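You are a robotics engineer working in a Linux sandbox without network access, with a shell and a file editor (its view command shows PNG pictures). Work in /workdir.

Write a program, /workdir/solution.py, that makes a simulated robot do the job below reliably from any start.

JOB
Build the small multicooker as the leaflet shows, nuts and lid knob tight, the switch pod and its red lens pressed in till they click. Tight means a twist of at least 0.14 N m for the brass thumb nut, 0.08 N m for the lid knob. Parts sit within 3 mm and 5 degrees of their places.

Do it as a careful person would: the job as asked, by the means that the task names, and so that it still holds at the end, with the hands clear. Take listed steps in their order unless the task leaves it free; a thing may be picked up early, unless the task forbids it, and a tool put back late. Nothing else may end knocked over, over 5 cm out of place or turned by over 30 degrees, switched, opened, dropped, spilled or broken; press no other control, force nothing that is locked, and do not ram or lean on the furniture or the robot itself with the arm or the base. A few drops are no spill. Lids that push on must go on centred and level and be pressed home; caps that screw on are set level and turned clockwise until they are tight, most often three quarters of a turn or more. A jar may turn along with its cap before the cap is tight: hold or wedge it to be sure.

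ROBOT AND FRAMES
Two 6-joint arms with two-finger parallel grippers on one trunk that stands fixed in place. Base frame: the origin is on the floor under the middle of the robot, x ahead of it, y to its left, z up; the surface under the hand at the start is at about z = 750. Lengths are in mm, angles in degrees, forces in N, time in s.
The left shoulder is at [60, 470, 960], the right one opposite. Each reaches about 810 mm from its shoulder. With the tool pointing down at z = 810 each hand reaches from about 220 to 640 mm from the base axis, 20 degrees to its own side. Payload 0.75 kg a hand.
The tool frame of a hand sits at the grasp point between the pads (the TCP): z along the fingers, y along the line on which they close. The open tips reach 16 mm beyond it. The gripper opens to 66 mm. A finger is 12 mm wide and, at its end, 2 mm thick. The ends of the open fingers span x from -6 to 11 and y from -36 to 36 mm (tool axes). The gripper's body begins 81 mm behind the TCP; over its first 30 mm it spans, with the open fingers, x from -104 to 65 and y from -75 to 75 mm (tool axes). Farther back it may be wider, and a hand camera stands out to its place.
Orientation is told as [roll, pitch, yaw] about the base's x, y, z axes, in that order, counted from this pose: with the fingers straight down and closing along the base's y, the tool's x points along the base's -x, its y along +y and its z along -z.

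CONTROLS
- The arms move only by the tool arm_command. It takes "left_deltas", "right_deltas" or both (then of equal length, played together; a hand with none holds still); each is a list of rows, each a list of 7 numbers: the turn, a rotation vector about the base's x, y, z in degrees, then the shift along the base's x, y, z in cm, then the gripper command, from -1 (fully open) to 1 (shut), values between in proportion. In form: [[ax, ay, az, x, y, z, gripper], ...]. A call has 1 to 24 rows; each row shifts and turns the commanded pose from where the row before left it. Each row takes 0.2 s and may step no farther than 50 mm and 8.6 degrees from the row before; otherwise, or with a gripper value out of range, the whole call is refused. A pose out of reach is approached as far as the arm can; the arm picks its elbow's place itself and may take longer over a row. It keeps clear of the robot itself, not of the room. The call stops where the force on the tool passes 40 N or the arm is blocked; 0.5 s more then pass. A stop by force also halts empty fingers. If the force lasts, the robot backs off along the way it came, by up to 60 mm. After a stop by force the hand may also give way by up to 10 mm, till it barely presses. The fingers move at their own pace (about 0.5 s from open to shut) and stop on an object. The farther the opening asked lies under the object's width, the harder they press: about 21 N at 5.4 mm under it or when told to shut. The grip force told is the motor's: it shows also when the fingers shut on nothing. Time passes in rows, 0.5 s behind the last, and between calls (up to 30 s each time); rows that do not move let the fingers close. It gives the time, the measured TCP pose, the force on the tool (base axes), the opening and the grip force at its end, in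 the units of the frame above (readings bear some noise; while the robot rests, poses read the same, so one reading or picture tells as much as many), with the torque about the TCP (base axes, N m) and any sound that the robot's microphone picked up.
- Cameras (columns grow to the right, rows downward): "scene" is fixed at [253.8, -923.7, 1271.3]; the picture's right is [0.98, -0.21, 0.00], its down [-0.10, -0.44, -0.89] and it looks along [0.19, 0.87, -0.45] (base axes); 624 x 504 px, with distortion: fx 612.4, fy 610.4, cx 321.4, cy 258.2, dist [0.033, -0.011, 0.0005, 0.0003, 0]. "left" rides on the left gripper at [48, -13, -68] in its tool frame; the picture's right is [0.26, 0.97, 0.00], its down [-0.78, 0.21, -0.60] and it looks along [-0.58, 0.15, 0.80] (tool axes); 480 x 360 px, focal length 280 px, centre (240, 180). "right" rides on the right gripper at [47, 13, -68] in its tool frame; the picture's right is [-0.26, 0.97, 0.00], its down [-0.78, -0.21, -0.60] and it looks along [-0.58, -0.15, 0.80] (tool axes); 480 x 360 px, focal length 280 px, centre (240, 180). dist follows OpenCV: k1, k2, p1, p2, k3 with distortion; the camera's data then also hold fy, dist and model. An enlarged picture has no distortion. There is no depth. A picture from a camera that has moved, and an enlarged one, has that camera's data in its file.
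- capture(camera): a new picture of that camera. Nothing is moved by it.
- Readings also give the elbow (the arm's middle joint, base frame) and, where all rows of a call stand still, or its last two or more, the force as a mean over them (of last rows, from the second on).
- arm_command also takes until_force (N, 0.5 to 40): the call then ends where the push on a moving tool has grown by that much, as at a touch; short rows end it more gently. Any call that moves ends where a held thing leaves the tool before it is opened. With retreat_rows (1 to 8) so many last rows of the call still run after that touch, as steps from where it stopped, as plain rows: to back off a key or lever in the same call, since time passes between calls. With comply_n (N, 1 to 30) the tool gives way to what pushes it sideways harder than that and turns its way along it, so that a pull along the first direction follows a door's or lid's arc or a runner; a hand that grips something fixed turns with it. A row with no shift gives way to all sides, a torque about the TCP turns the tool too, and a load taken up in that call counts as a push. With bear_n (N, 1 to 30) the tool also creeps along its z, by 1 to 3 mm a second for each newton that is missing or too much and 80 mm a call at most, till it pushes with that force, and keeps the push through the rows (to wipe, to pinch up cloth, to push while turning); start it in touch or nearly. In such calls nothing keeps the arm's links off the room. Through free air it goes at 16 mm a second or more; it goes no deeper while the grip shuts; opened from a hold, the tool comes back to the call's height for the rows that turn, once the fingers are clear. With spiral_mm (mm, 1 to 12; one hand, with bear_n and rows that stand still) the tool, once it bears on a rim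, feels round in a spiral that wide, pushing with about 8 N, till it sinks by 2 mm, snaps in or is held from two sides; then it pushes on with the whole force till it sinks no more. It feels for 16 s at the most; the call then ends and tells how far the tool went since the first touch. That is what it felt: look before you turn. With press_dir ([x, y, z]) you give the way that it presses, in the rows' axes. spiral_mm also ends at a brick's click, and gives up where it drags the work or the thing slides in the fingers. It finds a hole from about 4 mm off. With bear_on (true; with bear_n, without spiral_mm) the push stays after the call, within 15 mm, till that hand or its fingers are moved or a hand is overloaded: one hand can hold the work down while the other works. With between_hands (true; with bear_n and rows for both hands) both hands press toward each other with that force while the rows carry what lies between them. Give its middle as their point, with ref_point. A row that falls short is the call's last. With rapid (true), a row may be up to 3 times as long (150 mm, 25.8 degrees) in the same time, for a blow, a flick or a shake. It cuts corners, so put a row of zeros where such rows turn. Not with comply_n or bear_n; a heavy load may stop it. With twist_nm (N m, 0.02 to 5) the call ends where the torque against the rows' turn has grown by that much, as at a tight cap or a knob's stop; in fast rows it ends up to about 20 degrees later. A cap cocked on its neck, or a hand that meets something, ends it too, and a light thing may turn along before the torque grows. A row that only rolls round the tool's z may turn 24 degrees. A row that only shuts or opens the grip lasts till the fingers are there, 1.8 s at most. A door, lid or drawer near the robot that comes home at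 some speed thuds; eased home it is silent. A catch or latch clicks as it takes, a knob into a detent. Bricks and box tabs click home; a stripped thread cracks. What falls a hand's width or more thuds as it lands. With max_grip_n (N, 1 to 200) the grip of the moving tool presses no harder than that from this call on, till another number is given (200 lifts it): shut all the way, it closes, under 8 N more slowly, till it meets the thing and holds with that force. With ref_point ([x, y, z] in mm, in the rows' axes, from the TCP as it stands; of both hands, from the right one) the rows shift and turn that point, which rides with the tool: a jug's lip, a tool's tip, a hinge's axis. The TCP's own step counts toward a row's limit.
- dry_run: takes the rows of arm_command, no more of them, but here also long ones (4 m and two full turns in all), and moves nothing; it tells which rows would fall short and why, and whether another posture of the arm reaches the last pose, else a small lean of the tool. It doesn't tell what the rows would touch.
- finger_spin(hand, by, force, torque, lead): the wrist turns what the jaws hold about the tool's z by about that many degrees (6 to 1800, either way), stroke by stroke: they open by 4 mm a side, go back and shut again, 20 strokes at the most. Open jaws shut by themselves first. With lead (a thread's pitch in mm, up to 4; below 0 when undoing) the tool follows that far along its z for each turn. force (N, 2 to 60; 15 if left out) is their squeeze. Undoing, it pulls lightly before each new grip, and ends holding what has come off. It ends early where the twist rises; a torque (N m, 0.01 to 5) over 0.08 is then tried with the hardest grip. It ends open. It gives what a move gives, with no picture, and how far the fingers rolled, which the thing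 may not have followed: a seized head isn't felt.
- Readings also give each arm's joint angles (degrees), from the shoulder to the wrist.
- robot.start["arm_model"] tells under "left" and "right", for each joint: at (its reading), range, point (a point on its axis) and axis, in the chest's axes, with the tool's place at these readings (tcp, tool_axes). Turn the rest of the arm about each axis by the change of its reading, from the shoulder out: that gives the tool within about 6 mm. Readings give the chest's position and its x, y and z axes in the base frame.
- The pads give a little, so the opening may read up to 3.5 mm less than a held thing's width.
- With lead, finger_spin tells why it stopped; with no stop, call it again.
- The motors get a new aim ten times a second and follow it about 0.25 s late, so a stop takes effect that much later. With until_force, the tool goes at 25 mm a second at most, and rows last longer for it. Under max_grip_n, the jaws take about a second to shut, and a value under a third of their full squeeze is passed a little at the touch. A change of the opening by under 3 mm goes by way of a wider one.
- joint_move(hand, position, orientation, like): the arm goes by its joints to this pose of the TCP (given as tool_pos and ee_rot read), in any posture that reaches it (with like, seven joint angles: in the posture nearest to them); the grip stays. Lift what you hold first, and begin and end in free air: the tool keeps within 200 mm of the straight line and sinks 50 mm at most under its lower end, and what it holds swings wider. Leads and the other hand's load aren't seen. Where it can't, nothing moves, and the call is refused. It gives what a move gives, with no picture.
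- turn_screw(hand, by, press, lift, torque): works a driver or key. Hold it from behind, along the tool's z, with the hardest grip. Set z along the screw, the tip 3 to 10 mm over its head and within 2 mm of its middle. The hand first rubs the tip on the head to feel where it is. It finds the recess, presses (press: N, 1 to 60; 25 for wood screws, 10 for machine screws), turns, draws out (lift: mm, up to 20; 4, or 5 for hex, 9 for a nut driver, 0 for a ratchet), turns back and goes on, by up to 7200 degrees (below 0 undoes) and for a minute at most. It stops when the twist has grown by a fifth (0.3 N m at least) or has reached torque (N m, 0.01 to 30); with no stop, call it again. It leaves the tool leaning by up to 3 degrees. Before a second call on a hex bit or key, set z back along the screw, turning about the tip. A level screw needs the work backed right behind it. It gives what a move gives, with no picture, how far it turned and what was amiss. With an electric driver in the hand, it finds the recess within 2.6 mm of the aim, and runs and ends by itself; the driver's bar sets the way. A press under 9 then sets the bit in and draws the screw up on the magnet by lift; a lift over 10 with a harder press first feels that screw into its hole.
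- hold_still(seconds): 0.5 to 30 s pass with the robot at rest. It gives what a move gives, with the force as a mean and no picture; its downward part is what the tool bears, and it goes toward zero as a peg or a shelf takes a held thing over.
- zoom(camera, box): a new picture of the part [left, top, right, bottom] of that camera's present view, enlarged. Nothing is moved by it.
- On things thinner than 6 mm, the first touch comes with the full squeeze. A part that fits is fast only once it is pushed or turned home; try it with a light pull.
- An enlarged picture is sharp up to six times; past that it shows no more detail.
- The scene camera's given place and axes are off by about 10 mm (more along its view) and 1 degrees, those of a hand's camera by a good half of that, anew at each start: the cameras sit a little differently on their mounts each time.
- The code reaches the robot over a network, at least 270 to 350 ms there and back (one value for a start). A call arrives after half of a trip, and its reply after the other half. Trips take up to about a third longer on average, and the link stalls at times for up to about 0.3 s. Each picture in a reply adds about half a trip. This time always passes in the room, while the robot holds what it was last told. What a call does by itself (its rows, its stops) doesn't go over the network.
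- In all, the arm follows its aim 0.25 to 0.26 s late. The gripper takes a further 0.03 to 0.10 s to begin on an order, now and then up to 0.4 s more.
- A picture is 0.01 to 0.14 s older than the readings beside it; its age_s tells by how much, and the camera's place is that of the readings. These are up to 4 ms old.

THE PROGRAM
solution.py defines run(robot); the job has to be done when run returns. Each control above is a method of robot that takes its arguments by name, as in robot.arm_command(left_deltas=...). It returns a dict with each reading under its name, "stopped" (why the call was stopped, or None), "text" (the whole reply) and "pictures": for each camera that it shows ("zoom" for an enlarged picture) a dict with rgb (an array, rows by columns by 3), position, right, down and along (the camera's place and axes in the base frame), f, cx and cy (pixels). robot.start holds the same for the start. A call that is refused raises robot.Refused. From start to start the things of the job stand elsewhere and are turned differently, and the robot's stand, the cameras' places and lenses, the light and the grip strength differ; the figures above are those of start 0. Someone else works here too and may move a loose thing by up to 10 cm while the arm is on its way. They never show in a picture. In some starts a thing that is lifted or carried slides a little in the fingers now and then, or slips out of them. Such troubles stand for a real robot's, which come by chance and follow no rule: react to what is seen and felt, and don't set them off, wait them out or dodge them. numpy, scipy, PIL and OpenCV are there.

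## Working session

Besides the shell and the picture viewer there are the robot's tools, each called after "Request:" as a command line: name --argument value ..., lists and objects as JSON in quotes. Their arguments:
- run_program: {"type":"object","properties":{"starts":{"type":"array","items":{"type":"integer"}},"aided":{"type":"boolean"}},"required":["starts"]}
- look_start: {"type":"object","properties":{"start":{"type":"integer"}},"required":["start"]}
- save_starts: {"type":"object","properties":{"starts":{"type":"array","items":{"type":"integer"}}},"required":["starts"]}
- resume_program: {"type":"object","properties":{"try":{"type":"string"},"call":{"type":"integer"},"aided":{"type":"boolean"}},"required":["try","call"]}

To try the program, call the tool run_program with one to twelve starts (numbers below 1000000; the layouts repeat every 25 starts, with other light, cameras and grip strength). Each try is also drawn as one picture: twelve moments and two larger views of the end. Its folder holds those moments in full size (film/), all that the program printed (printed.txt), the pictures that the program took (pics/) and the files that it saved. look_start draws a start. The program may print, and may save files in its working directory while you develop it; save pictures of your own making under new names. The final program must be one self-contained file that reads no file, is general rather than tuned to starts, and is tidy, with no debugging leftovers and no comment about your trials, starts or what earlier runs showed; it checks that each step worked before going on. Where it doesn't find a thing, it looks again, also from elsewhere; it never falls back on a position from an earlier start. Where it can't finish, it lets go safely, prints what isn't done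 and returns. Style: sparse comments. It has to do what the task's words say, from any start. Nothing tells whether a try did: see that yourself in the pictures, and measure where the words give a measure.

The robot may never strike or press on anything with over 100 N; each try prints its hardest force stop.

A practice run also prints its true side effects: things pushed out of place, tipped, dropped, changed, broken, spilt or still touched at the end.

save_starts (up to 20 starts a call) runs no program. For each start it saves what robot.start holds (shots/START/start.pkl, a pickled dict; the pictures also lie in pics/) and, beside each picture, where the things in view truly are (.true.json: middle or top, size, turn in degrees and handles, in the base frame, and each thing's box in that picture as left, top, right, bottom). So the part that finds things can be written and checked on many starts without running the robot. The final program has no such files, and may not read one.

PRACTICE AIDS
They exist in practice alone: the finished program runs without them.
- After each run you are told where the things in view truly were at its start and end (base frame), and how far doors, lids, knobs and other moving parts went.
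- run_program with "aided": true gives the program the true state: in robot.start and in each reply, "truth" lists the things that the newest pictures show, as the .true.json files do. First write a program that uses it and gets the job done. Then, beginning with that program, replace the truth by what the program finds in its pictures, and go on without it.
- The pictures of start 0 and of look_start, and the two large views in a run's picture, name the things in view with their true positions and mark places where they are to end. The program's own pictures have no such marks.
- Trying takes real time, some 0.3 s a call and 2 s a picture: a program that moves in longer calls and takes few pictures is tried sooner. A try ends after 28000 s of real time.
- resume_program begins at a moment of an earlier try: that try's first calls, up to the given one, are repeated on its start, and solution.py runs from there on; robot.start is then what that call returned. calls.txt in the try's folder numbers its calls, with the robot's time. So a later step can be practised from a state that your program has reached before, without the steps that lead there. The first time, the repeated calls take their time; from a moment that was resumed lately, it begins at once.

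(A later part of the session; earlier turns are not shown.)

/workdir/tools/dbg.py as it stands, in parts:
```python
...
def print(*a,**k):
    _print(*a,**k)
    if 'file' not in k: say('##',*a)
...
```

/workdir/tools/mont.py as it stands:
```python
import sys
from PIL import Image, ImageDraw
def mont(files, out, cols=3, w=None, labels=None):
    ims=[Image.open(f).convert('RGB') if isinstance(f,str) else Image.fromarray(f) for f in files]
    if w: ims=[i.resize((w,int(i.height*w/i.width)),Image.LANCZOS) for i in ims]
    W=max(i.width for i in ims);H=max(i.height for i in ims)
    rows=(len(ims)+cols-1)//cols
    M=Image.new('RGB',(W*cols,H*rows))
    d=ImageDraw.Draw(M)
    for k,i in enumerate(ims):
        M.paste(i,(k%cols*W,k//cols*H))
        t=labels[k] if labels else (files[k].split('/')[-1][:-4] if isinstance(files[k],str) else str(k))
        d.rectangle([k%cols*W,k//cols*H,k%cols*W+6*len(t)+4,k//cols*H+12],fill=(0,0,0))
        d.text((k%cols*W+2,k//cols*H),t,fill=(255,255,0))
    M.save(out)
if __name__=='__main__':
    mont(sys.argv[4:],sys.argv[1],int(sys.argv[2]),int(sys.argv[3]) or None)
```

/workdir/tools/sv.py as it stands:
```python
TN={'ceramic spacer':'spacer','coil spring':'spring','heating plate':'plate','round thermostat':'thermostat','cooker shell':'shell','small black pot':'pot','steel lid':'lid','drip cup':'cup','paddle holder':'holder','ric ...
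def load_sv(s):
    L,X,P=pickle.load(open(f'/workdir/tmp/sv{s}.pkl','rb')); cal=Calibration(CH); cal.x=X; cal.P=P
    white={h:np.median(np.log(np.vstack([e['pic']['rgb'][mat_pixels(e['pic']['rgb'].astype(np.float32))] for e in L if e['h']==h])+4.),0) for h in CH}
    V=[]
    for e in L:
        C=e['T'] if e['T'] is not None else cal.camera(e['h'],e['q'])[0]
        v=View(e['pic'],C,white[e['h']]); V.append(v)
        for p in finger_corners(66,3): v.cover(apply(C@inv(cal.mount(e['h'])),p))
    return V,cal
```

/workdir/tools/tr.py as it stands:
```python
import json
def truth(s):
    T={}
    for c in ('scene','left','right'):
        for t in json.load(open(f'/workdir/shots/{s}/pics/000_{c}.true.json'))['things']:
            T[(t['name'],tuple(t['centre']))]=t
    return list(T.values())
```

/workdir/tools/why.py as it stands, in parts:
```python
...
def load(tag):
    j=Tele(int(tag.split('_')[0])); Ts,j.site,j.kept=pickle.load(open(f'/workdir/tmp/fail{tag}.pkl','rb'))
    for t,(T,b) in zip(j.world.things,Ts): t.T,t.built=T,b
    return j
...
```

```bash
cd /workdir && for s in 4 6; do echo "== $s"; awk '/===== shell/{f=1} f' runs/040_start$s/trace.txt | head -60 | cut -c1-160; done
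```

```text
== 4
 475 ===== shell t=965 cpu=131 wall=2293
 475 PICK shell left [524. 158. 805.] tilt 1 -> [471.  38. 762.] tilt 2
 477 travel left [449. 180. 905.] err [ 0.  -0.3 -0.3 -2.1 -0.5 -1.6]
 478 confirm shell True [ 0.2  0.3 -0.1 -0.4 -0.   1.4] tilt 0 drift [ 0.  -0.3  0.1  1.1  0.7  0.1]
 479   settle [-0.2 -1.8  0.7] 1
 480   settle [ 0.7 -0.4 -0.3] 1
 481 picked True open 8.7 of 10.6
 482 travel left [391.  35. 860.] err [ 0.2  0.2 -0.3 -2.2 -1.2 -2.1]
 483   size_up 0.66 len 1003 [-0.6 -0.3  3.9 -7.4 -0.8 -1.1] open 8.6
 485   touch [ 0.1  0.4  0.2 -0.5  1.5  1. ] F [-0.6 -0.9  2.1]
 487   touch [ 0.3 -0.2  0.   0.6  0.6  0.9] F [-0.2  0.2 -2.7]
 488 PICK shell right [471.  38. 806.] tilt 2 -> seat tilt 2
 491 travel right [413. -15. 906.] err [ 0.   0.   0.3  1.3 -0.6  0.6]
 492 confirm shell True [ 0.2 -0.3  0.7  0.   3.2  0.6] tilt 0 drift [-0.1  0.2  0.1 -0.6 -1.   0. ]
 494   settle [-0.4 -0.6 -2. ] 2
 499   settle [0.  0.3 2. ] 5
 500 picked True open 8.9 of 10.6
 501 travel right [ 253. -187.  887.] err [-0.2  0.4  0.3 -3.4 -0.9 -2.5]
 502   size_up 0.66 len 734 [0.1 2.1 2.9 8.4 0.8 3.4] open 8.8
 502   cooker 0.53/0.54 len 2145 [ 0.   0.7  1.8 -0.3] [ 0.3  0.7  2.  -0.3]
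 502   parent 0.53 len 870 [-0.   0.1  0.1  0.2  0.   0.1]
 504   size_up 0.65 len 764 [ 0.2 -1.1  2.7  3.8  0.8  1.8] open 8.8
 504   parent 0.62 len 1159 [ 0.1 -0.2  0.2 -0.2  0.3 -0.3]
 506   size_up 0.72 len 790 [ 0.1 -0.8  2.7  4.1  1.   1.5] open 8.8
 506   parent 0.59 len 1144 [-0.1 -0.1  0.2 -0.2  0.  -0.7]
 508   size_up 0.72 len 791 [ 0.1 -0.6  2.7  4.5  1.   1.3] open 8.8
 508   parent 0.59 len 1221 [ 0.  -0.   0.1 -0.2 -1.7  0.1]
 508 lined up [-0.2  0.2 -0.  -0.9  0.8  9.7]
 509   touch [ 0.2 -0.  -0.3  1.8  0.9  4.5] F [-0.1 -0.1 15.1]
 510   wiggle 1.8 3.5511114469527456 [ 0.3 -0.1 -0.5  2.5  0.9  7.4] [3.5 2.5 2. ]
 511   touch [ 0.7 -0.3 -0.2  2.1  0.9  4.5] F [ 1.  -0.4 15.9]
 513   size_up 0.75 len 752 [-1.7 -0.4  2.4  4.2  3.4  4. ] open 9.0
 513   cooker 0.57/0.57 len 2114 [-0.2 -0.2 -0.2  0. ] [-0.2 -0.2 -0.2  0. ]
 513   parent 0.56 len 1124 [ 0.  -0.2 -0.1 -0.2 -0.2  0. ]
 515   size_up 0.73 len 783 [-1.6 -0.2  2.5  4.5  3.4  3.9] open 9.0
 515   parent 0.60 len 1331 [-0.  -0.2  0.2  0.3  0.3  0.2]
 515 lined up [-0.  -0.2 -0.5  0.5 -1.3 11.2]
 516   touch [-0.1 -0.2 -0.  -0.1 -0.4  4.6] F [-0.8 -3.7 12.7]
 517   wiggle 2.6 3.8468839843848173 [ 0.3 -0.1 -0.4  2.5  2.9  7.5] [2.2 2.8 2.3]
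 518   touch [ 0.8 -0.4 -0.2  1.4  2.2  4.7] F [2.8 3.2 4.6]
 520   size_up 0.75 len 773 [-2.2 -0.1  2.5  4.6  4.1  4.4] open 9.0
 520   cooker 0.61/0.61 len 2132 [-0.1  0.  -0.1 -0.1] [-0.1  0.  -0.2 -0. ]
 520   parent 0.54 len 1378 [-0.2 -0.2  0.  -0.   0.   0.1]
 522   size_up 0.77 len 816 [-2.   0.   2.5  4.9  3.9  4.4] open 9.0
 522   parent 0.54 len 1383 [ 0.  -0.1  0.   0.1  0.3  0.2]
 522 lined up [-0.3 -0.2 -0.3 -0.2 -0.9  9.3]
 523   touch [ 0.3 -0.   0.1  1.4  0.6  4.3] F [-1.4 -1.4 13.4]
 524   wiggle 1.8 3.361575941003366 [ 0.  -0.3  0.2  2.2  2.2  7.6] [0.6 1.8 2.8]
 525   touch [ 0.1 -0.3 -0.1  1.7  1.9  4.4] F [ 0.2 -1.8 12.2]
 527   size_up 0.71 len 837 [-2.7 -0.   2.4  4.6  4.7  5.1] open 9.3
 527   cooker 0.62/0.61 len 2151 [-0.2 -0.1 -0.3 -0. ] [-0.1 -0.1 -0.3 -0. ]
 527   parent 0.56 len 1436 [ 0.  -0.2  0.1 -0.1  0.3  0. ]
 529   size_up 0.77 len 844 [-2.6  0.   2.5  4.8  4.6  5.1] open 9.3
 529   parent 0.59 len 1429 [-0.1 -0.3  0.1 -0.1  0.3  0. ]
 529 lined up [ 0.2 -0.2 -0.2  1.4 -0.2 12.5]
 530   touch [ 0.2 -0.2  0.1  0.8 -0.3  4.9] F [-1.6 -1.8 14.1]
 531   wiggle 3.2 4.190287169687849 [ 0.2 -0.5 -0.2  3.4  2.9  8.2] [2.9 2.2 2.8]
 532   touch [ 0.4 -0.6  0.1  2.4  2.7  4.8] F [ 0.7  0.9 14.9]
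 533 ## Setback: the shell does not go in
 534   touch [ 0.   0.1  0.2 -0.4  0.1 -0.5] F [ 0.5 -0.5 -5. ]
== 6
 477 ===== shell t=964 cpu=138 wall=2252
 477 PICK cup right [ 322. -217.  780.] tilt 1 -> [ 516. -171.  762.] tilt 0
 478 travel right [ 324. -219.  862.] err [-0.1  0.2  0.1 -0.1  0.1 -2.1]
 480   search 0.48 share 0.71
 480 confirm cup True [-1.1 -0.6  0.3  0.5 -0.4  0.1] tilt 1 drift [ 0.   0.1  0.  -0.2  0.2 -0.6]
 481   settle [-0.7  0.5 -0.4] 1
 483   settle [ 0.  -0.6  0. ] 2
 484 picked True open 34.7 of 36.0
 485 travel right [ 518. -169.  816.] err [ 0.4 -0.  -0.4 -0.2  0.   2.6]
 486   size_up 0.64 len 1539 [ 0.2 -0.6  0.6  0.3 -0.2  5.4] open 34.7
 488   touch [-0.1  0.4 -0.1 -0.1 -0.2  1.8] F [-1.5 -1.8  6.3]
 490   touch [-0.3  0.4  0.1  0.2  0.4 -3.1] F [ 0.1  1.  -3.7]
 491 PICK shell left [509. 200. 806.] tilt 2 -> seat tilt 2
 493 travel left [570. 249. 906.] err [-0.1  0.1  0.1 -1.6 -1.9  1.3]
 494 confirm shell True [ 0.5  0.7  0.6  0.4 -0.1  2.1] tilt 1 drift [0. 0. 0. 0. 0. 0.]
 496   settle [ 0.2 -0.   0.7] 2
 497   settle [-0.2 -0.3 -0.1] 1
 498 picked True open 8.9 of 10.6
 499 travel left [312. -17. 885.] err [ 0.2  0.4  0.2 -0.9  0.1 -4.2]
 500   size_up 0.60 len 663 [-1.1  4.3 -2.1  1.1  1.9 -0.4] open 8.9
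 500   cooker 0.55/0.57 len 2398 [ 0.3 -0.3  0.3  0.1] [ 0.  -0.1  0.2 -0. ]
 500   parent 0.47 len 547 [-0.2  0.  -0.2  0.7 -0.3  0. ]
 502   size_up 0.46 len 654 [ 1.7  1.8 -2.6 -2.9 -1.2 -2.4] open 9.0
 502   parent 0.48 len 567 [-0.   0.2 -0.4  0.2  0.1 -0. ]
 504   size_up 0.48 len 675 [ 6.5  6.  -0.3 -0.  -7.4 -7.7] open 8.9
 504 ## Setback: the shell has slid in the fingers
 505   touch [ 0.3  0.1  0.  -0.2  0.8 -3.7] F [-0.2 -0.2 -5.4]
 505 ===== shell t=1030 cpu=152 wall=2365
 506 travel left [306. -21. 887.] err [-0.3 -0.2 -0.1 -1.7 -2.9 -0.1]
 507   size_up 0.66 len 635 [ 5.4  8.7 -1.4  4.3 -5.5 -2.2] open 8.9
 507 ## Setback: the shell has slid in the fingers
 508   touch [ 0.2  0.   0.1 -0.1  0.4  0.9] F [-4.7 10.2 -3.9]
 508 ===== shell t=1036 cpu=153 wall=2383
 509 travel left [308. -22. 891.] err [ 0.6  0.3  0.1 -1.5  2.1 -5.8]
 510   size_up 0.64 len 708 [ 5.9 11.5 -1.2  8.2 -6.  -2.7] open 8.8
 510   cooker 0.43/0.47 len 2088 [ 0.5 -0.2  0.4 -0.2] [ 0.5 -0.3  0.5 -0.5]
 510   parent 0.48 len 618 [-0.1 -0.1 -0.1  0.2  0.   0.4]
 512   size_up 0.52 len 667 [ 4.4 14.8 -0.6 13.8 -4.2 -0.7] open 8.8
 512 ## Setback: the shell has slid in the fingers
 513   touch [-0.  -0.  -0.   0.2 -0.9  0.1] F [-4.1  9.3 -3.4]
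 513 ===== shell t=1045 cpu=156 wall=2407
 514 travel left [307. -22. 892.] err [-1.3 -0.8  0.3  4.1 -1.7 11.7]
 515   size_up 0.73 len 739 [ 6.6  9.3 -2.2  2.9 -6.7 -6.9] open 8.9
 515 ## Setback: the shell has slid in the fingers
 516   touch [  1.2   0.7  -0.4  -2.5   1.2 -10.9] F [-2.9  7.3 -4. ]
 516 ===== shell t=1051 cpu=157 wall=2422
 517 travel left [307. -22. 888.] err [ 0.5  0.4  0.2  1.1  1.9 -6. ]
 518   size_up 0.66 len 655 [ 7.1 12.2 -1.8  7.4 -7.6 -5.7] open 8.8
 518   cooker 0.50/0.50 len 1946 [-0.1 -0.9 -0.2  0.1] [-0.1 -0.7 -0.2 -0.2]
 518   parent 0.51 len 653 [-0.1 -0.1 -0.1  1.   0.   0.5]
 520   size_up 0.79 len 782 [ 4.4  8.9 -2.2  2.8 -3.8 -3.2] open 8.8
 520   parent 0.56 len 850 [-0.1  0.1  0.2 -0.6  0.4 -0.1]
 522   size_up 0.77 len 665 [ 4.6  9.  -2.1  3.  -4.2 -3.9] open 8.8
 522   parent 0.46 len 691 [ 0.1 -0.2  0.7  0.7 -0.9  0.4]
 524   size_up 0.66 len 682 [ 4.5 11.6 -1.7  7.2 -4.1 -2.2] open 8.8
 524   parent 0.31 len 288 [ 0.1  0.1 -0.3  0.7  1.8  0.1]
 525 lined up [ 0.3  0.   0.  -0.3  1.  11.1]
 526   touch [-0.3 -0.2  0.   0.4 -1.2  5.4] F [ 2.9 -6.9 -1.7]
 527   wiggle 1.8 4.913088809521241 [-0.   0.2 -0.2 -2.2  0.8  4.4] [  4.2 -10.7  -2.8]
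 528   touch [-0.2 -0.  -0.  -1.2  0.6  2.5] F [-4.   9.9 -1.9]
```

```bash
cd /workdir && for s in 8 9; do echo "== $s"; awk '/===== shell/{f=1} f' runs/040_start$s/trace.txt | head -50 | cut -c1-160; done; for s in 1 3 5 10; do echo "== $s"; awk '/===== shell/{f=1} /built shell/{f=0} f' runs/040_start$s/trace.txt | grep -v "settle\|search" | head -30 | cut -c1-160; done
```

```text
== 8
 522 ===== shell t=1071 cpu=149 wall=2529
 522 PICK shell left [626. 255. 806.] tilt 1 -> [461. 119. 762.] tilt 2
 524 travel left [559. 212. 906.] err [ 0.1  0.1 -0.2  0.5 -2.2  3.1]
 525 confirm shell True [ 0.2 -0.6 -0.   0.4 -0.4 -0. ] tilt 1 drift [-0.1  0.1 -0.1  0.2 -1.1 -0.2]
 526   settle [0.1 0.2 0.8] 1
 528   settle [-0.1 -0.6  0.5] 2
 529 picked True open 9.9 of 10.6
 530 travel left [423.  48. 861.] err [-0.   0.4 -0.2 -2.5 -0.7 -3.9]
 531   size_up 0.69 len 956 [ 0.3 -0.9 -0.9  0.9 -0.6  1.4] open 9.8
 533   touch [-0.5 -0.3  0.1  3.4 -1.5  1.8] F [-2.5  4.7 -1.1]
 535   touch [-0.1 -0.1  0.1  0.9 -1.1 -2.4] F [-0.8  0.8 -2.6]
 536 PICK knob right [ 465. -267.  774.] tilt 0 -> [ 581. -481.  762.] tilt 0
 538 travel right [ 466. -265.  853.] err [-0.1  0.1 -0.3  1.1 -2.   0.5]
 540   search 0.55 share 0.67
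 540 confirm knob True [-0.1  1.3 -0.  -0.8  0.1  0.2] tilt 1 drift [ 0.1  0.   0.2 -0.   0.1 -0.8]
 541   settle [-0.   0.7 -0.7] 1
 542   settle [-0.3 -0.6 -0.3] 1
 543 picked True open 32.4 of 33.6
 544 travel right [ 583. -481.  807.] err [-0.1  0.1 -0.5 -1.2 -2.6  0.1]
 545   size_up 0.62 len 867 [-0.6  0.6 -0.  -0.5  0.2 -1. ] open 32.4
 547   touch [ 0.1 -0.4 -0.3  0.8  0.2  5.7] F [-0.6 -1.1 12.3]
 549   touch [ 0.1 -0.1 -0.1 -0.2  0.6 -0.6] F [-0.4 -0.5 -3.3]
 550 PICK shell right [461. 119. 806.] tilt 30 -> seat tilt 30
 551 travel right [461.  37. 901.] err [ 0.3 -0.2  0.7 -3.   5.   4.4]
 552 confirm shell True [ 0.2 -0.1  0.1  0.   0.7  0.6] tilt 0 drift [ 0.  -0.1 -0.4 -0.1 -1.6  0.8]
 553   settle [ 0.8  1.7 -0.6] 1
 558   settle [-1.3  0.2 -1.4] 5
 559 picked True open 10.0 of 10.6
 560 travel right [ 516. -210.  884.] err [ 1.9 -1.5 -2.6 12.7 -5.6 13.6]
 561 ## Setback: the shell does not show in the hand
 562   touch [-0.7  1.2  1.3 -8.6  6.1 -9.6] F [ 1.8  1.3 -5.2]
 562 ===== shell t=1167 cpu=164 wall=2676
 563 travel right [ 516. -210.  884.] err [ 1.2 -1.7 -1.3  7.   2.6 11.5]
 564   size_up 0.76 len 473 [ -8.3 -13.1   1.2 -23.9   8.8  -3.7] open 9.7
 564 ## Setback: the shell has slid in the fingers
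 565   touch [ -0.8   2.2   1.5 -11.2   5.8 -13.4] F [ 4.2  5.  -5.8]
 565 ===== shell t=1173 cpu=165 wall=2700
 566 travel right [ 510. -213.  885.] err [ 0.8 -0.8 -0.2  8.4 -0.3  7.7]
 567   size_up 0.49 len 615 [ -8.2  -1.4   2.5 -10.9   8.7   3.1] open 12.0
 567 ## Setback: the shell has slid in the fingers
 568   touch [ -0.4   2.2   1.1 -12.8   6.  -11.7] F [ 4.9  4.1 -3.4]
 568 ===== shell t=1180 cpu=166 wall=2724
 569 travel right [ 505. -216.  896.] err [ 0.2 -0.3 -0.1 -0.5  3.4  2. ]
 570   size_up 0.50 len 453 [-11.7 -18.1  -0.7 -34.6  10.7  -1.3] open 9.3
 570 ## Setback: the shell has slid in the fingers
 571   touch [ -1.1   2.5   0.7 -10.7  -0.9 -16.2] F [ 4.5  3.7 -5.4]
 571 ===== shell t=1186 cpu=167 wall=2749
 572 travel right [ 502. -218.  889.] err [-0.9  1.8  1.5 -8.3  2.7 -8.7]
 573   size_up 0.45 len 546 [-13.5 -21.8  -2.1 -33.   11.2 -11.8] open 7.6
 573 ## Setback: the shell has slid in the fingers
== 9
 604 ===== shell t=1229 cpu=153 wall=2544
 604 PICK shell left [701. 393. 806.] tilt 1 -> [625. 372. 762.] tilt 2
 606 travel left [622. 391. 905.] err [-0.1 -0.2 -0.1  2.1 -0.   1.6]
 607 confirm shell True [ 0.2 -0.4  0.1 -0.3  0.3  1.1] tilt 1 drift [-0.1  0.  -0.   0.5 -1.1  0.6]
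 608   settle [ 0.7  1.  -2.1] 1
 610   settle [-0.3  0.   0.1] 2
 611 picked True open 10.0 of 10.6
 612 travel left [548. 349. 860.] err [-0.1  0.5 -0.4 -4.   0.3 -2.9]
 613   size_up 0.66 len 1014 [ 0.4  0.5 -2.7  4.2 -1.2  0.5] open 9.8
 615   touch [-0.  -0.  -0.2  0.6 -0.4  0.9] F [-0.3 -0.9  5.5]
 617   touch [ 0.  -0.4  0.1  2.6 -0.2  0.3] F [-0.3 -1.1 -2.5]
 618 PICK shell left [625. 372. 806.] tilt 45 -> seat tilt 45
 619 travel left [678. 439. 894.] err [ 0.3 -0.5  0.4  3.2  5.6  1.9]
 620 confirm shell True [ 0.1 -0.3 -0.   1.7  2.2 -0.4] tilt 0 drift [0. 0. 0. 0. 0. 0.]
 621   settle [ 2.3 -0.9 -0.5] 1
 623   settle [ 0.1  0.9 -0.7] 2
 624 picked True open 9.7 of 10.6
 626 travel left [ 509. -100.  886.] err [ 0.2  1.  -0.2 -5.3 -1.4 -6.9]
 627   size_up 0.42 len 1665 [ 0.4 -1.5  0.2  0.3 -0.8 -1.9] open 9.9
 627   cooker 0.56/0.59 len 281 [0.2 1.4 0.8 1.8] [ 1.3  1.5 -1.   0.7]
 627   parent 0.00 len 0 [0. 0. 0. 0. 0. 0.]
 629   size_up 0.60 len 1389 [ 0.1 -1.5  0.4  1.6  1.8  2.9] open 10.0
 629   parent 0.39 len 68 [0. 0. 0. 0. 0. 0.]
 631   size_up 0.67 len 1370 [-0.6 -3.  -0.4 -1.1  1.9  6.1] open 9.9
 631 ## Setback: the shell has slid in the fingers
 632   touch [  1.2   1.4  -0.3  -3.    3.5 -20. ] F [ 1.7 -6.5 -5.6]
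 632 ===== shell t=1308 cpu=179 wall=2681
 634 travel left [693. 410. 865.] err [  1.9  -0.3   0.2   2.1   8.7 -13.8]
 635 ## Setback: the shell does not show in the hand
 636   touch [  0.6   0.3  -0.2  -0.5   1.3 -11. ] F [ 0.4 -0.3 -4.7]
 636 ===== shell t=1329 cpu=190 wall=2756
 637 travel left [693. 410. 865.] err [ 0.7 -0.7 -0.1  1.7 -0.8  1. ]
 638 ## Setback: the shell does not show in the hand
 639   touch [ 0.1  0.5 -0.6 -1.3 -1.3 -8.4] F [ 2.6  0.9 -2.8]
 639 ===== shell t=1343 cpu=200 wall=2807
 640 travel left [693. 410. 865.] err [ 0.1 -0.2  0.3  0.3  2.7  0.1]
 641 ## Setback: the shell does not show in the hand
 642   touch [  0.2   0.7  -0.3  -2.3   0.1 -11.3] F [-1.1 -0.2 -4.5]
 642 ===== shell t=1356 cpu=208 wall=2854
 643 travel left [693. 410. 865.] err [ 0.2 -0.7  0.   1.8  1.7  2.8]
 644 ## Setback: the shell does not show in the hand
 645   touch [  0.3   0.8  -0.9  -2.7  -4.  -10.4] F [-1.2 -0.5 -5. ]
 645 ===== shell t=1370 cpu=218 wall=2904
 646 travel left [693. 410. 865.] err [ 0.   0.2  0.2 -0.5  1.8 -1.3]
 647 ## Setback: the shell does not show in the hand
 648   touch [  0.5   0.9  -0.2  -2.3   0.9 -11.1] F [ 0.7  0.3 -4.2]
 648 ===== shell t=1384 cpu=228 wall=2958
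 649 travel left [693. 410. 865.] err [ 0.2 -0.6 -0.3 -1.2  0.4  1.1]
 650 ## Setback: the shell does not show in the hand
 651   touch [  0.4   0.8  -0.4  -1.7  -4.1 -12.2] F [-1.1  0.5 -3.8]
== 1
 505 ===== shell t=1015 cpu=124 wall=2228
 505 PICK shell left [651. 218. 806.] tilt 1 -> [525. 189. 762.] tilt 2
 507 travel left [579. 251. 906.] err [ 0.4  0.9  0.  -1.   0.4 -6.2]
 508 confirm shell True [ 0.2  0.7  0.1  0.  -0.   0.2] tilt 0 drift [ 0.  -0.2 -0.   0.5  0.8 -0.1]
 516 picked True open 11.0 of 10.6
 517 travel left [488. 119. 861.] err [ 0.1  0.2 -0.5 -3.2 -1.1 -2.6]
 518   size_up 0.63 len 440 [ 2.4  3.3  0.2 -1.1 -3.5 10.9] open 11.0
 520   touch [-0.2 -0.3  0.3  2.   0.4  3.8] F [ 5.3 -3.5 -3.6]
 522   touch [-0.2 -0.5 -0.   1.7 -0.3  2.7] F [-0.3 -0.5 -2.2]
 523 PICK shell left [525. 189. 806.] tilt 30 -> seat tilt 30
 524 travel left [604. 210. 901.] err [-0.5 -0.3  0.3  2.6  1.5  3.7]
 525 found [('shell', 533, 181, 809, 1)]
 525 confirm shell False [-0.7  0.6 -5.1  6.9 -8.5  2.6] tilt 1 drift [0. 0. 0. 0. 0. 0.]
 525 picked False open 19.6 of 10.6
 525 PICK shell left [533. 181. 809.] tilt 31 -> seat tilt 30
 526 travel left [608. 217. 903.] err [-0.3 -0.2 -0.4  0.6 -1.2 -0.1]
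 527 confirm shell True [-0.2  0.1 -0.3 -0.7  0.4 -1.2] tilt 1 drift [0. 0. 0. 0. 0. 0.]
 530 picked True open 10.9 of 10.6
 531 travel left [445. -42. 887.] err [ 0.3  0.4 -0.3 -4.6 -2.7 -3.5]
 532   size_up 0.65 len 786 [-1.8  0.9  1.3  3.6  2.6  2.3] open 11.4
 532   cooker 0.63/0.58 len 430 [ 0.  -0.3 -1.6  0.6] [ 0.1 -0.1 -1.8  0.6]
 532   parent 0.63 len 248 [ 0.   0.1  0.  -0.   1.5  0.1]
 534   size_up 0.59 len 754 [-1.4 -0.4  0.3  0.8  1.5  2.3] open 11.3
 534   parent 0.49 len 141 [0. 0. 0. 0. 0. 0.]
 536   size_up 0.63 len 717 [-1.3 -0.9 -0.2 -0.4  1.   2.1] open 11.3
 536   parent 0.55 len 349 [-0.2  0.1  0.  -0.3  0.8  0.5]
 538   size_up 0.57 len 747 [-1.5 -0.9 -0.  -0.2  1.5  3. ] open 11.3
 538   parent 0.54 len 298 [-0.2  0.1 -0.   0.2 -0.5  0.4]
 538 lined up [-0.1  0.1  0.2  0.5  1.2 10.9]
 539   touch [-0.3  0.3  0.3  0.3  0.1  1.2] F [-3.4  4.5 -0.8]
== 3
 619 ===== shell t=1175 cpu=127 wall=2910
 619 PICK shell left [528. 319. 806.] tilt 1 -> seat tilt 2
 620 travel left [455. 288. 905.] err [-0.1  0.2  0.4  0.8  0.3  0.6]
 621 confirm shell True [ 0.2 -0.2  0.2 -0.6 -0.2  1.1] tilt 1 drift [-0.  -0.  -0.   0.4 -0.3 -0.1]
 624 picked True open 9.9 of 10.6
 625 travel left [321.  57. 884.] err [ 0.2  0.3 -0.3 -3.6  0.  -1.3]
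 626   size_up 0.75 len 666 [ 0.1 -0.8 -0.4  0.1 -0.6  0.6] open 9.9
 626   cooker 0.68/0.68 len 1392 [ 0.7  0.4 -1.2  0.3] [ 0.7  0.4 -1.2  0.3]
 626   parent 0.65 len 210 [ 0.   0.1  0.1  0.1 -0.1 -0.4]
 628   size_up 0.73 len 683 [ 0.1 -0.9 -0.4 -0.1 -0.7  0.5] open 9.9
 628   parent 0.73 len 385 [ 0.  -0.1 -0.1 -0.2  0.3 -0.1]
 630   size_up 0.74 len 667 [ 0.3 -0.8 -0.4 -0.1 -0.9  0.9] open 9.9
 630   parent 0.73 len 293 [ 0.  -0.   0.4  0.5  0.6 -0.1]
 630 lined up [ 0.   0.2 -0.1 -0.7 -0.6  9. ]
 631   touch [-0.2 -0.  -0.1 -0.3 -0.5  0. ] F [ 1.9 -0.1 -0.1]
 632   touch [-0.4 -0.1 -0.1 -0.7 -1.2  1.3] F [0.6 0.  4.7]
 634   touch [-0.  -0.3  0.   0.9 -0.2  1.3] F [-0.4  0.7 -1.9]
 636 travel left [355. 117. 993.] err [-0.3 -0.4  0.3  3.1  1.   1.5]
 637   cooker 0.57/0.57 len 3242 [-0.5 -0.7 -0.1 -0.6] [-0.5 -0.7 -0.1 -0.6]
 637   parent 0.49 len 1650 [ 0.   0.1 -0.1  0.2 -0.3 -0.2]
 637 inspect 0.77/0.78 [ 1.  -0.2  1.2  1. ] [-0.1 -0.1  0.  -0.   0.   0.4]
== 5
 534 ===== shell t=1059 cpu=129 wall=2335
 534 PICK shell left [634. 358. 805.] tilt 1 -> seat tilt 2
 535 travel left [556. 349. 905.] err [-0.2  0.4  0.2 -2.6  0.8 -1.9]
 536 confirm shell True [ 0.7 -0.5 -0.  -0.4  1.4 -0.5] tilt 1 drift [-0.   0.   0.  -1.1  0.   0.4]
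 542 picked True open 9.8 of 10.6
 544 travel left [510. 138. 885.] err [ 0.3  0.7  0.  -0.7  1.2 -4.6]
 545   size_up 0.75 len 537 [ 1.4 -0.8  0.4 -0.4 -1.1 -2.4] open 9.8
 545   cooker 0.58/0.58 len 1600 [ 0.4 -0.1 -0.3 -0.1] [ 0.4 -0.  -0.3 -0.1]
 545   parent 0.54 len 136 [0. 0. 0. 0. 0. 0.]
 547   size_up 0.73 len 563 [ 2.3 -0.   0.4  0.5 -2.3 -3.4] open 9.8
 547   parent 0.37 len 206 [-0.1  0.1  0.4  0.3  0.2  0.1]
 549   size_up 0.70 len 581 [ 2.7 -0.2  0.3  0.1 -2.8 -4.1] open 9.7
 549   parent 0.40 len 225 [-0.   0.  -0.1 -0.5 -0.6  0.1]
 549 lined up [-0.2  0.7  0.2 -0.8  0.8  9.7]
 550   touch [-0.2  0.   0.1  1.2  0.   4.9] F [ 5.9 -4.6 -2.9]
 551   wiggle 1.8 4.03867951783559 [-0.1  0.2  0.3 -0.1 -0.3  2.6] [ 8.1 -5.6 -3. ]
 552   touch [-0.2  0.2  0.3 -0.6  0.9  0.3] F [ 8.5 -6.5 -1.7]
 553   touch [-0.4  0.1  0.2 -0.2  0.1  2.3] F [-5.1  4.  -1.9]
 555   touch [-0.2 -0.1  0.2  0.6  0.3  2. ] F [-0.3 -0.6 -3. ]
 557 travel left [409. 147. 979.] err [ 0.2  0.2  0.1  1.2  0.3 -3.5]
 558   cooker 0.52/0.53 len 3024 [-0.3  0.8  0.6 -0.2] [-0.4  0.7  0.8  0.1]
 558   parent 0.43 len 1430 [-0.2 -0.2  0.4  0.2  0.7  0.4]
 558 inspect 0.75/0.73 [-0.2 -0.2 -0.8  1. ] [-0.1 -0.  -0.   0.  -0.1  0.2]
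== 10
 472 ===== shell t=969 cpu=123 wall=2265
 472 PICK shell left [654. 388. 806.] tilt 1 -> seat tilt 2
 473 travel left [586. 349. 906.] err [-0.1 -0.2  0.5  0.9  5.1 -0.5]
 474 confirm shell True [-0.1 -0.3  0.2 -0.5  0.5  1.2] tilt 1 drift [-0.1  0.  -0.  -0.1 -0.4 -0.1]
 479 picked True open 10.0 of 10.6
 480 travel left [400.  86. 885.] err [ 0.3  0.4 -0.6 -2.1 -4.3 -3.4]
 481   size_up 0.65 len 712 [-0.6 -0.4 -1.1  1.5 -0.4  0. ] open 9.8
 481   cooker 0.49/0.55 len 1703 [-0.2  0.  -0.  -0.1] [-0.3  0.1  0.  -0.2]
 481   parent 0.57 len 392 [ 0.1 -0.1 -0.1 -0.4 -0.   0.2]
 483   size_up 0.64 len 713 [-0.  -0.2 -1.4  2.2 -1.1  0.3] open 9.8
 483   parent 0.57 len 430 [ 0.2  0.1 -0.3  1.9 -0.1  0.2]
 485   size_up 0.66 len 765 [ 0.2 -0.8 -1.1  1.  -1.3  1.2] open 9.8
 485   parent 0.52 len 643 [ 0.2 -0.1  0.9 -1.   1.2 -0.2]
 487   size_up 0.64 len 729 [ 0.2 -0.4 -1.5  2.2 -1.5  0.5] open 9.8
 487   parent 0.58 len 581 [ 0.2 -0.   0.3 -0.1  0.5  0. ]
 487 lined up [ 0.3  0.2  0.2 -1.  -0.2 11.6]
 488   touch [ 0.2  0.1 -0.3 -1.5  0.8  0.6] F [ 1.5 -2.2 -0.9]
 489   touch [-0.  -0.1 -0.1 -0.8  0.1  3.7] F [ 0.7 -0.4  1.8]
 490   wiggle 1.8 -1.78649125665288 [-0.5 -0.2 -0.5 -0.8 -0.5  0.8] [ 6.4 -7.5 -2.3]
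 491   touch [-0.3  0.  -0.4 -1.2  0.4  3. ] F [-3.9  4.2 -1.5]
 493   touch [-0.1 -0.2 -0.1 -1.4  1.4  2.6] F [-0.1 -0.4 -2. ]
 495 travel left [407. 163. 994.] err [ 0.1  0.1 -0.   1.3  3.7  0.9]
 496   cooker 0.45/0.46 len 3348 [-0.3  0.2 -0.7 -0.4] [ 0.5  0.4 -1.5 -1. ]
 496   parent 0.42 len 1678 [ 0.  -0.2 -0.1  0.1  0.2 -0. ]
 496 inspect 0.71/0.73 [ 0.5 -0.4  0.8  0.9] [ 0.  -0.2  0.   0.1  0.   0.4]
```

```bash
cd /workdir && cat tools/dev.py | head -60; cat tools/show.py; cat > tmp/st.py <<'E'
import pickle,sys,glob,numpy as np
np.set_printoptions(suppress=True,precision=1,linewidth=200)
names=['base','shell','pot','lid','plate','paddle','holder','pod','cup','knob','thermostat','nut','nut','nut','lens','spring','spacer','spacer','spacer']
for run in sys.argv[2:]:
    for f in sorted(glob.glob('runs/%s/state_*.pkl'%run),key=lambda f:int(f.split('_')[-1][:-4])):
        S=pickle.load(open(f,'rb'))
        print(run,S['call'],[(n,T[:3,3].round(),round(np.degrees(np.arctan2(T[1,0],T[0,0]))-90)) for n,(T,b) in zip(names,S['things']) if n in sys.argv[1].split(',') and T is not None]); break
E
python tmp/st.py shell,base 040_start{0,1,2,3,4,5,6,7,8,9,10,11}
```

```text
import sys,pickle,json,glob,os
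sys.path.insert(0,'/workdir/tools')
for _f in sorted(glob.glob('/workdir/src/*.py')): exec(compile(open(_f).read(),_f,'exec'))
np.set_printoptions(suppress=True,precision=2,linewidth=200)
from mont import mont
from tr import truth
CH={'left':Chain(-1,[60,470,960]),'right':Chain(1,[60,-470,960])}
def picq(h,p): return CH[h].inverse(pose(p['position'],Rotation.from_matrix(np.array([p['right'],p['down'],p['along']]).T).as_matrix())@inv(MOUNTS[h]))
exec(open('/workdir/tools/draw.py').read())
exec(open('/workdir/tools/tune.py').read())
exec(open('/workdir/tools/plot.py').read())
exec(open('/workdir/tools/sv.py').read())
exec(open('/workdir/tools/lg.py').read())
# show.py RUN call call ... : pictures with the model as believed at the next picture (suffix r = raw)
exec(open('/workdir/tools/dev.py').read())
L,S=load_run(sys.argv[1]); ks=sorted(L); ims=[]
for a in sys.argv[2:]:
    k=int(a.rstrip('rb')); e=L[k]; nx=[L[j] for j in ks if j>k and L[j]['things'] and norm(gap(L[j]['camera'],e['camera']))>1e-3]
    it=[] if a.endswith('r') else items_of(e,None if a.endswith('b') else nx[0] if nx else dict(things=[t for t,_ in S['things']],held=None))
    ims.append(label(overlay(view_of(e),it,k=1),a))
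tile(ims,min(3,len(ims)))
040_start0 24 [('base', array([450.,  29., 761.]), -90), ('shell', array([540., 329., 761.]), -90)]
040_start1 37 [('base', array([497., -21., 761.]), -90), ('shell', array([651., 218., 762.]), -266)]
040_start2 61 [('base', array([389.,  81., 762.]), -90), ('shell', array([510., 445., 762.]), -113)]
040_start3 24 [('base', array([447.,  29., 761.]), -90), ('shell', array([529., 319., 762.]), -99)]
040_start4 40 [('base', array([ 392., -172.,  762.]), -90), ('shell', array([525., 158., 761.]), -79)]
040_start5 24 [('base', array([492.,  77., 761.]), -90), ('shell', array([634., 358., 761.]), 83)]
040_start6 44 [('base', array([398., -71., 762.]), -90), ('shell', array([510., 200., 762.]), -169)]
040_start7 36 [('base', array([442., -71., 761.]), -90), ('shell', array([584., 227., 762.]), -263)]
040_start8 35 [('base', array([ 502., -111.,  762.]), -90), ('shell', array([626., 255., 762.]), -179)]
040_start9 33 [('base', array([547.,  32., 761.]), -90), ('shell', array([701., 393., 762.]), -165)]
040_start10 27 [('base', array([497.,  79., 761.]), -90), ('shell', array([654., 388., 762.]), -92)]
040_start11 70 [('base', array([ 393., -120.,  762.]), -90), ('shell', array([517., 148., 762.]), -95)]
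```

```bash
cd /workdir && python tools/show.py 040_start4 483 502 508 508r 515 529
```

```text
(no output)
```

View /workdir/tmp/m.png

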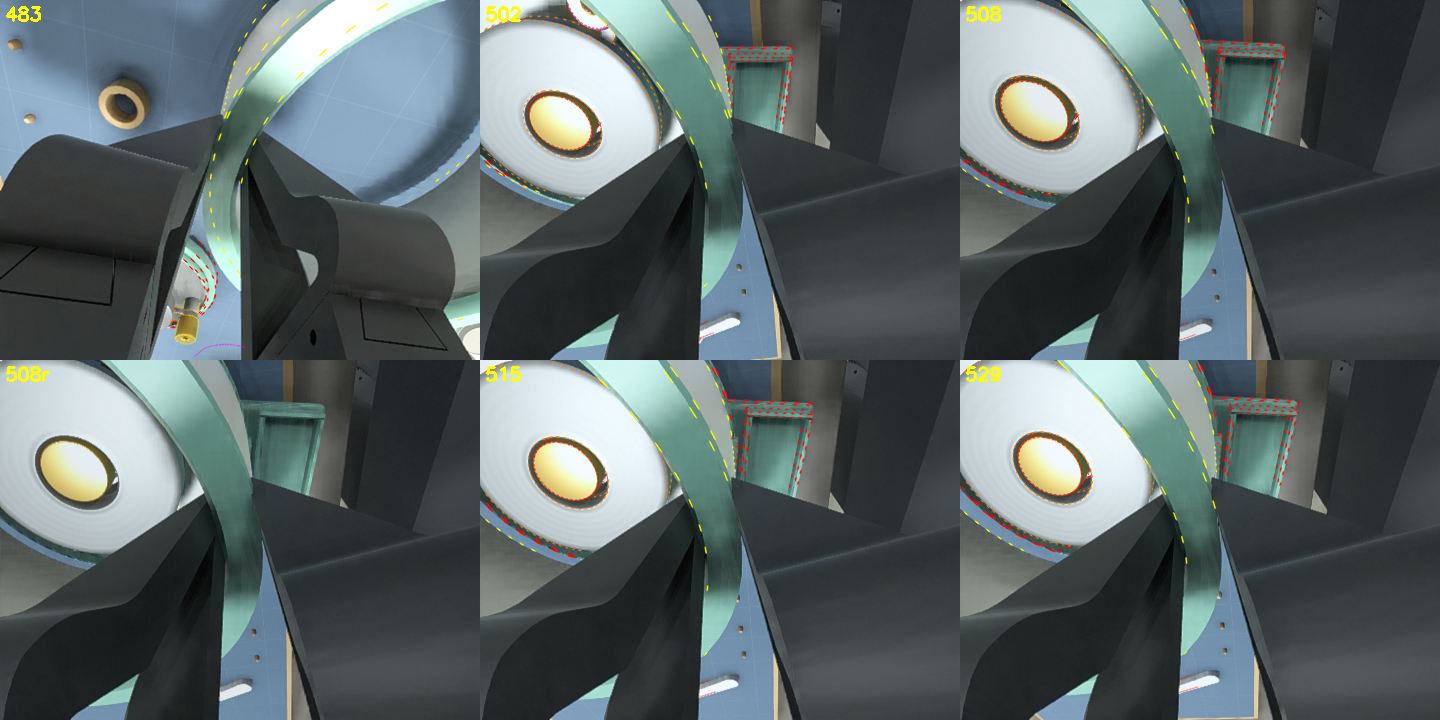

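```bash
cd /workdir && python tools/show.py 040_start6 494 500 502 504 507 512 && cp tmp/m.png tmp/m1.png; python tools/show.py 040_start8 552 561 564 && cp tmp/m.png tmp/m2.png;  python tools/show.py 040_start9 627 631 635 && cp tmp/m.png tmp/m3.png; python tools/mont.py tmp/m.png 1 1440 tmp/m2.png tmp/m3.png
```

```text
(no output)
```

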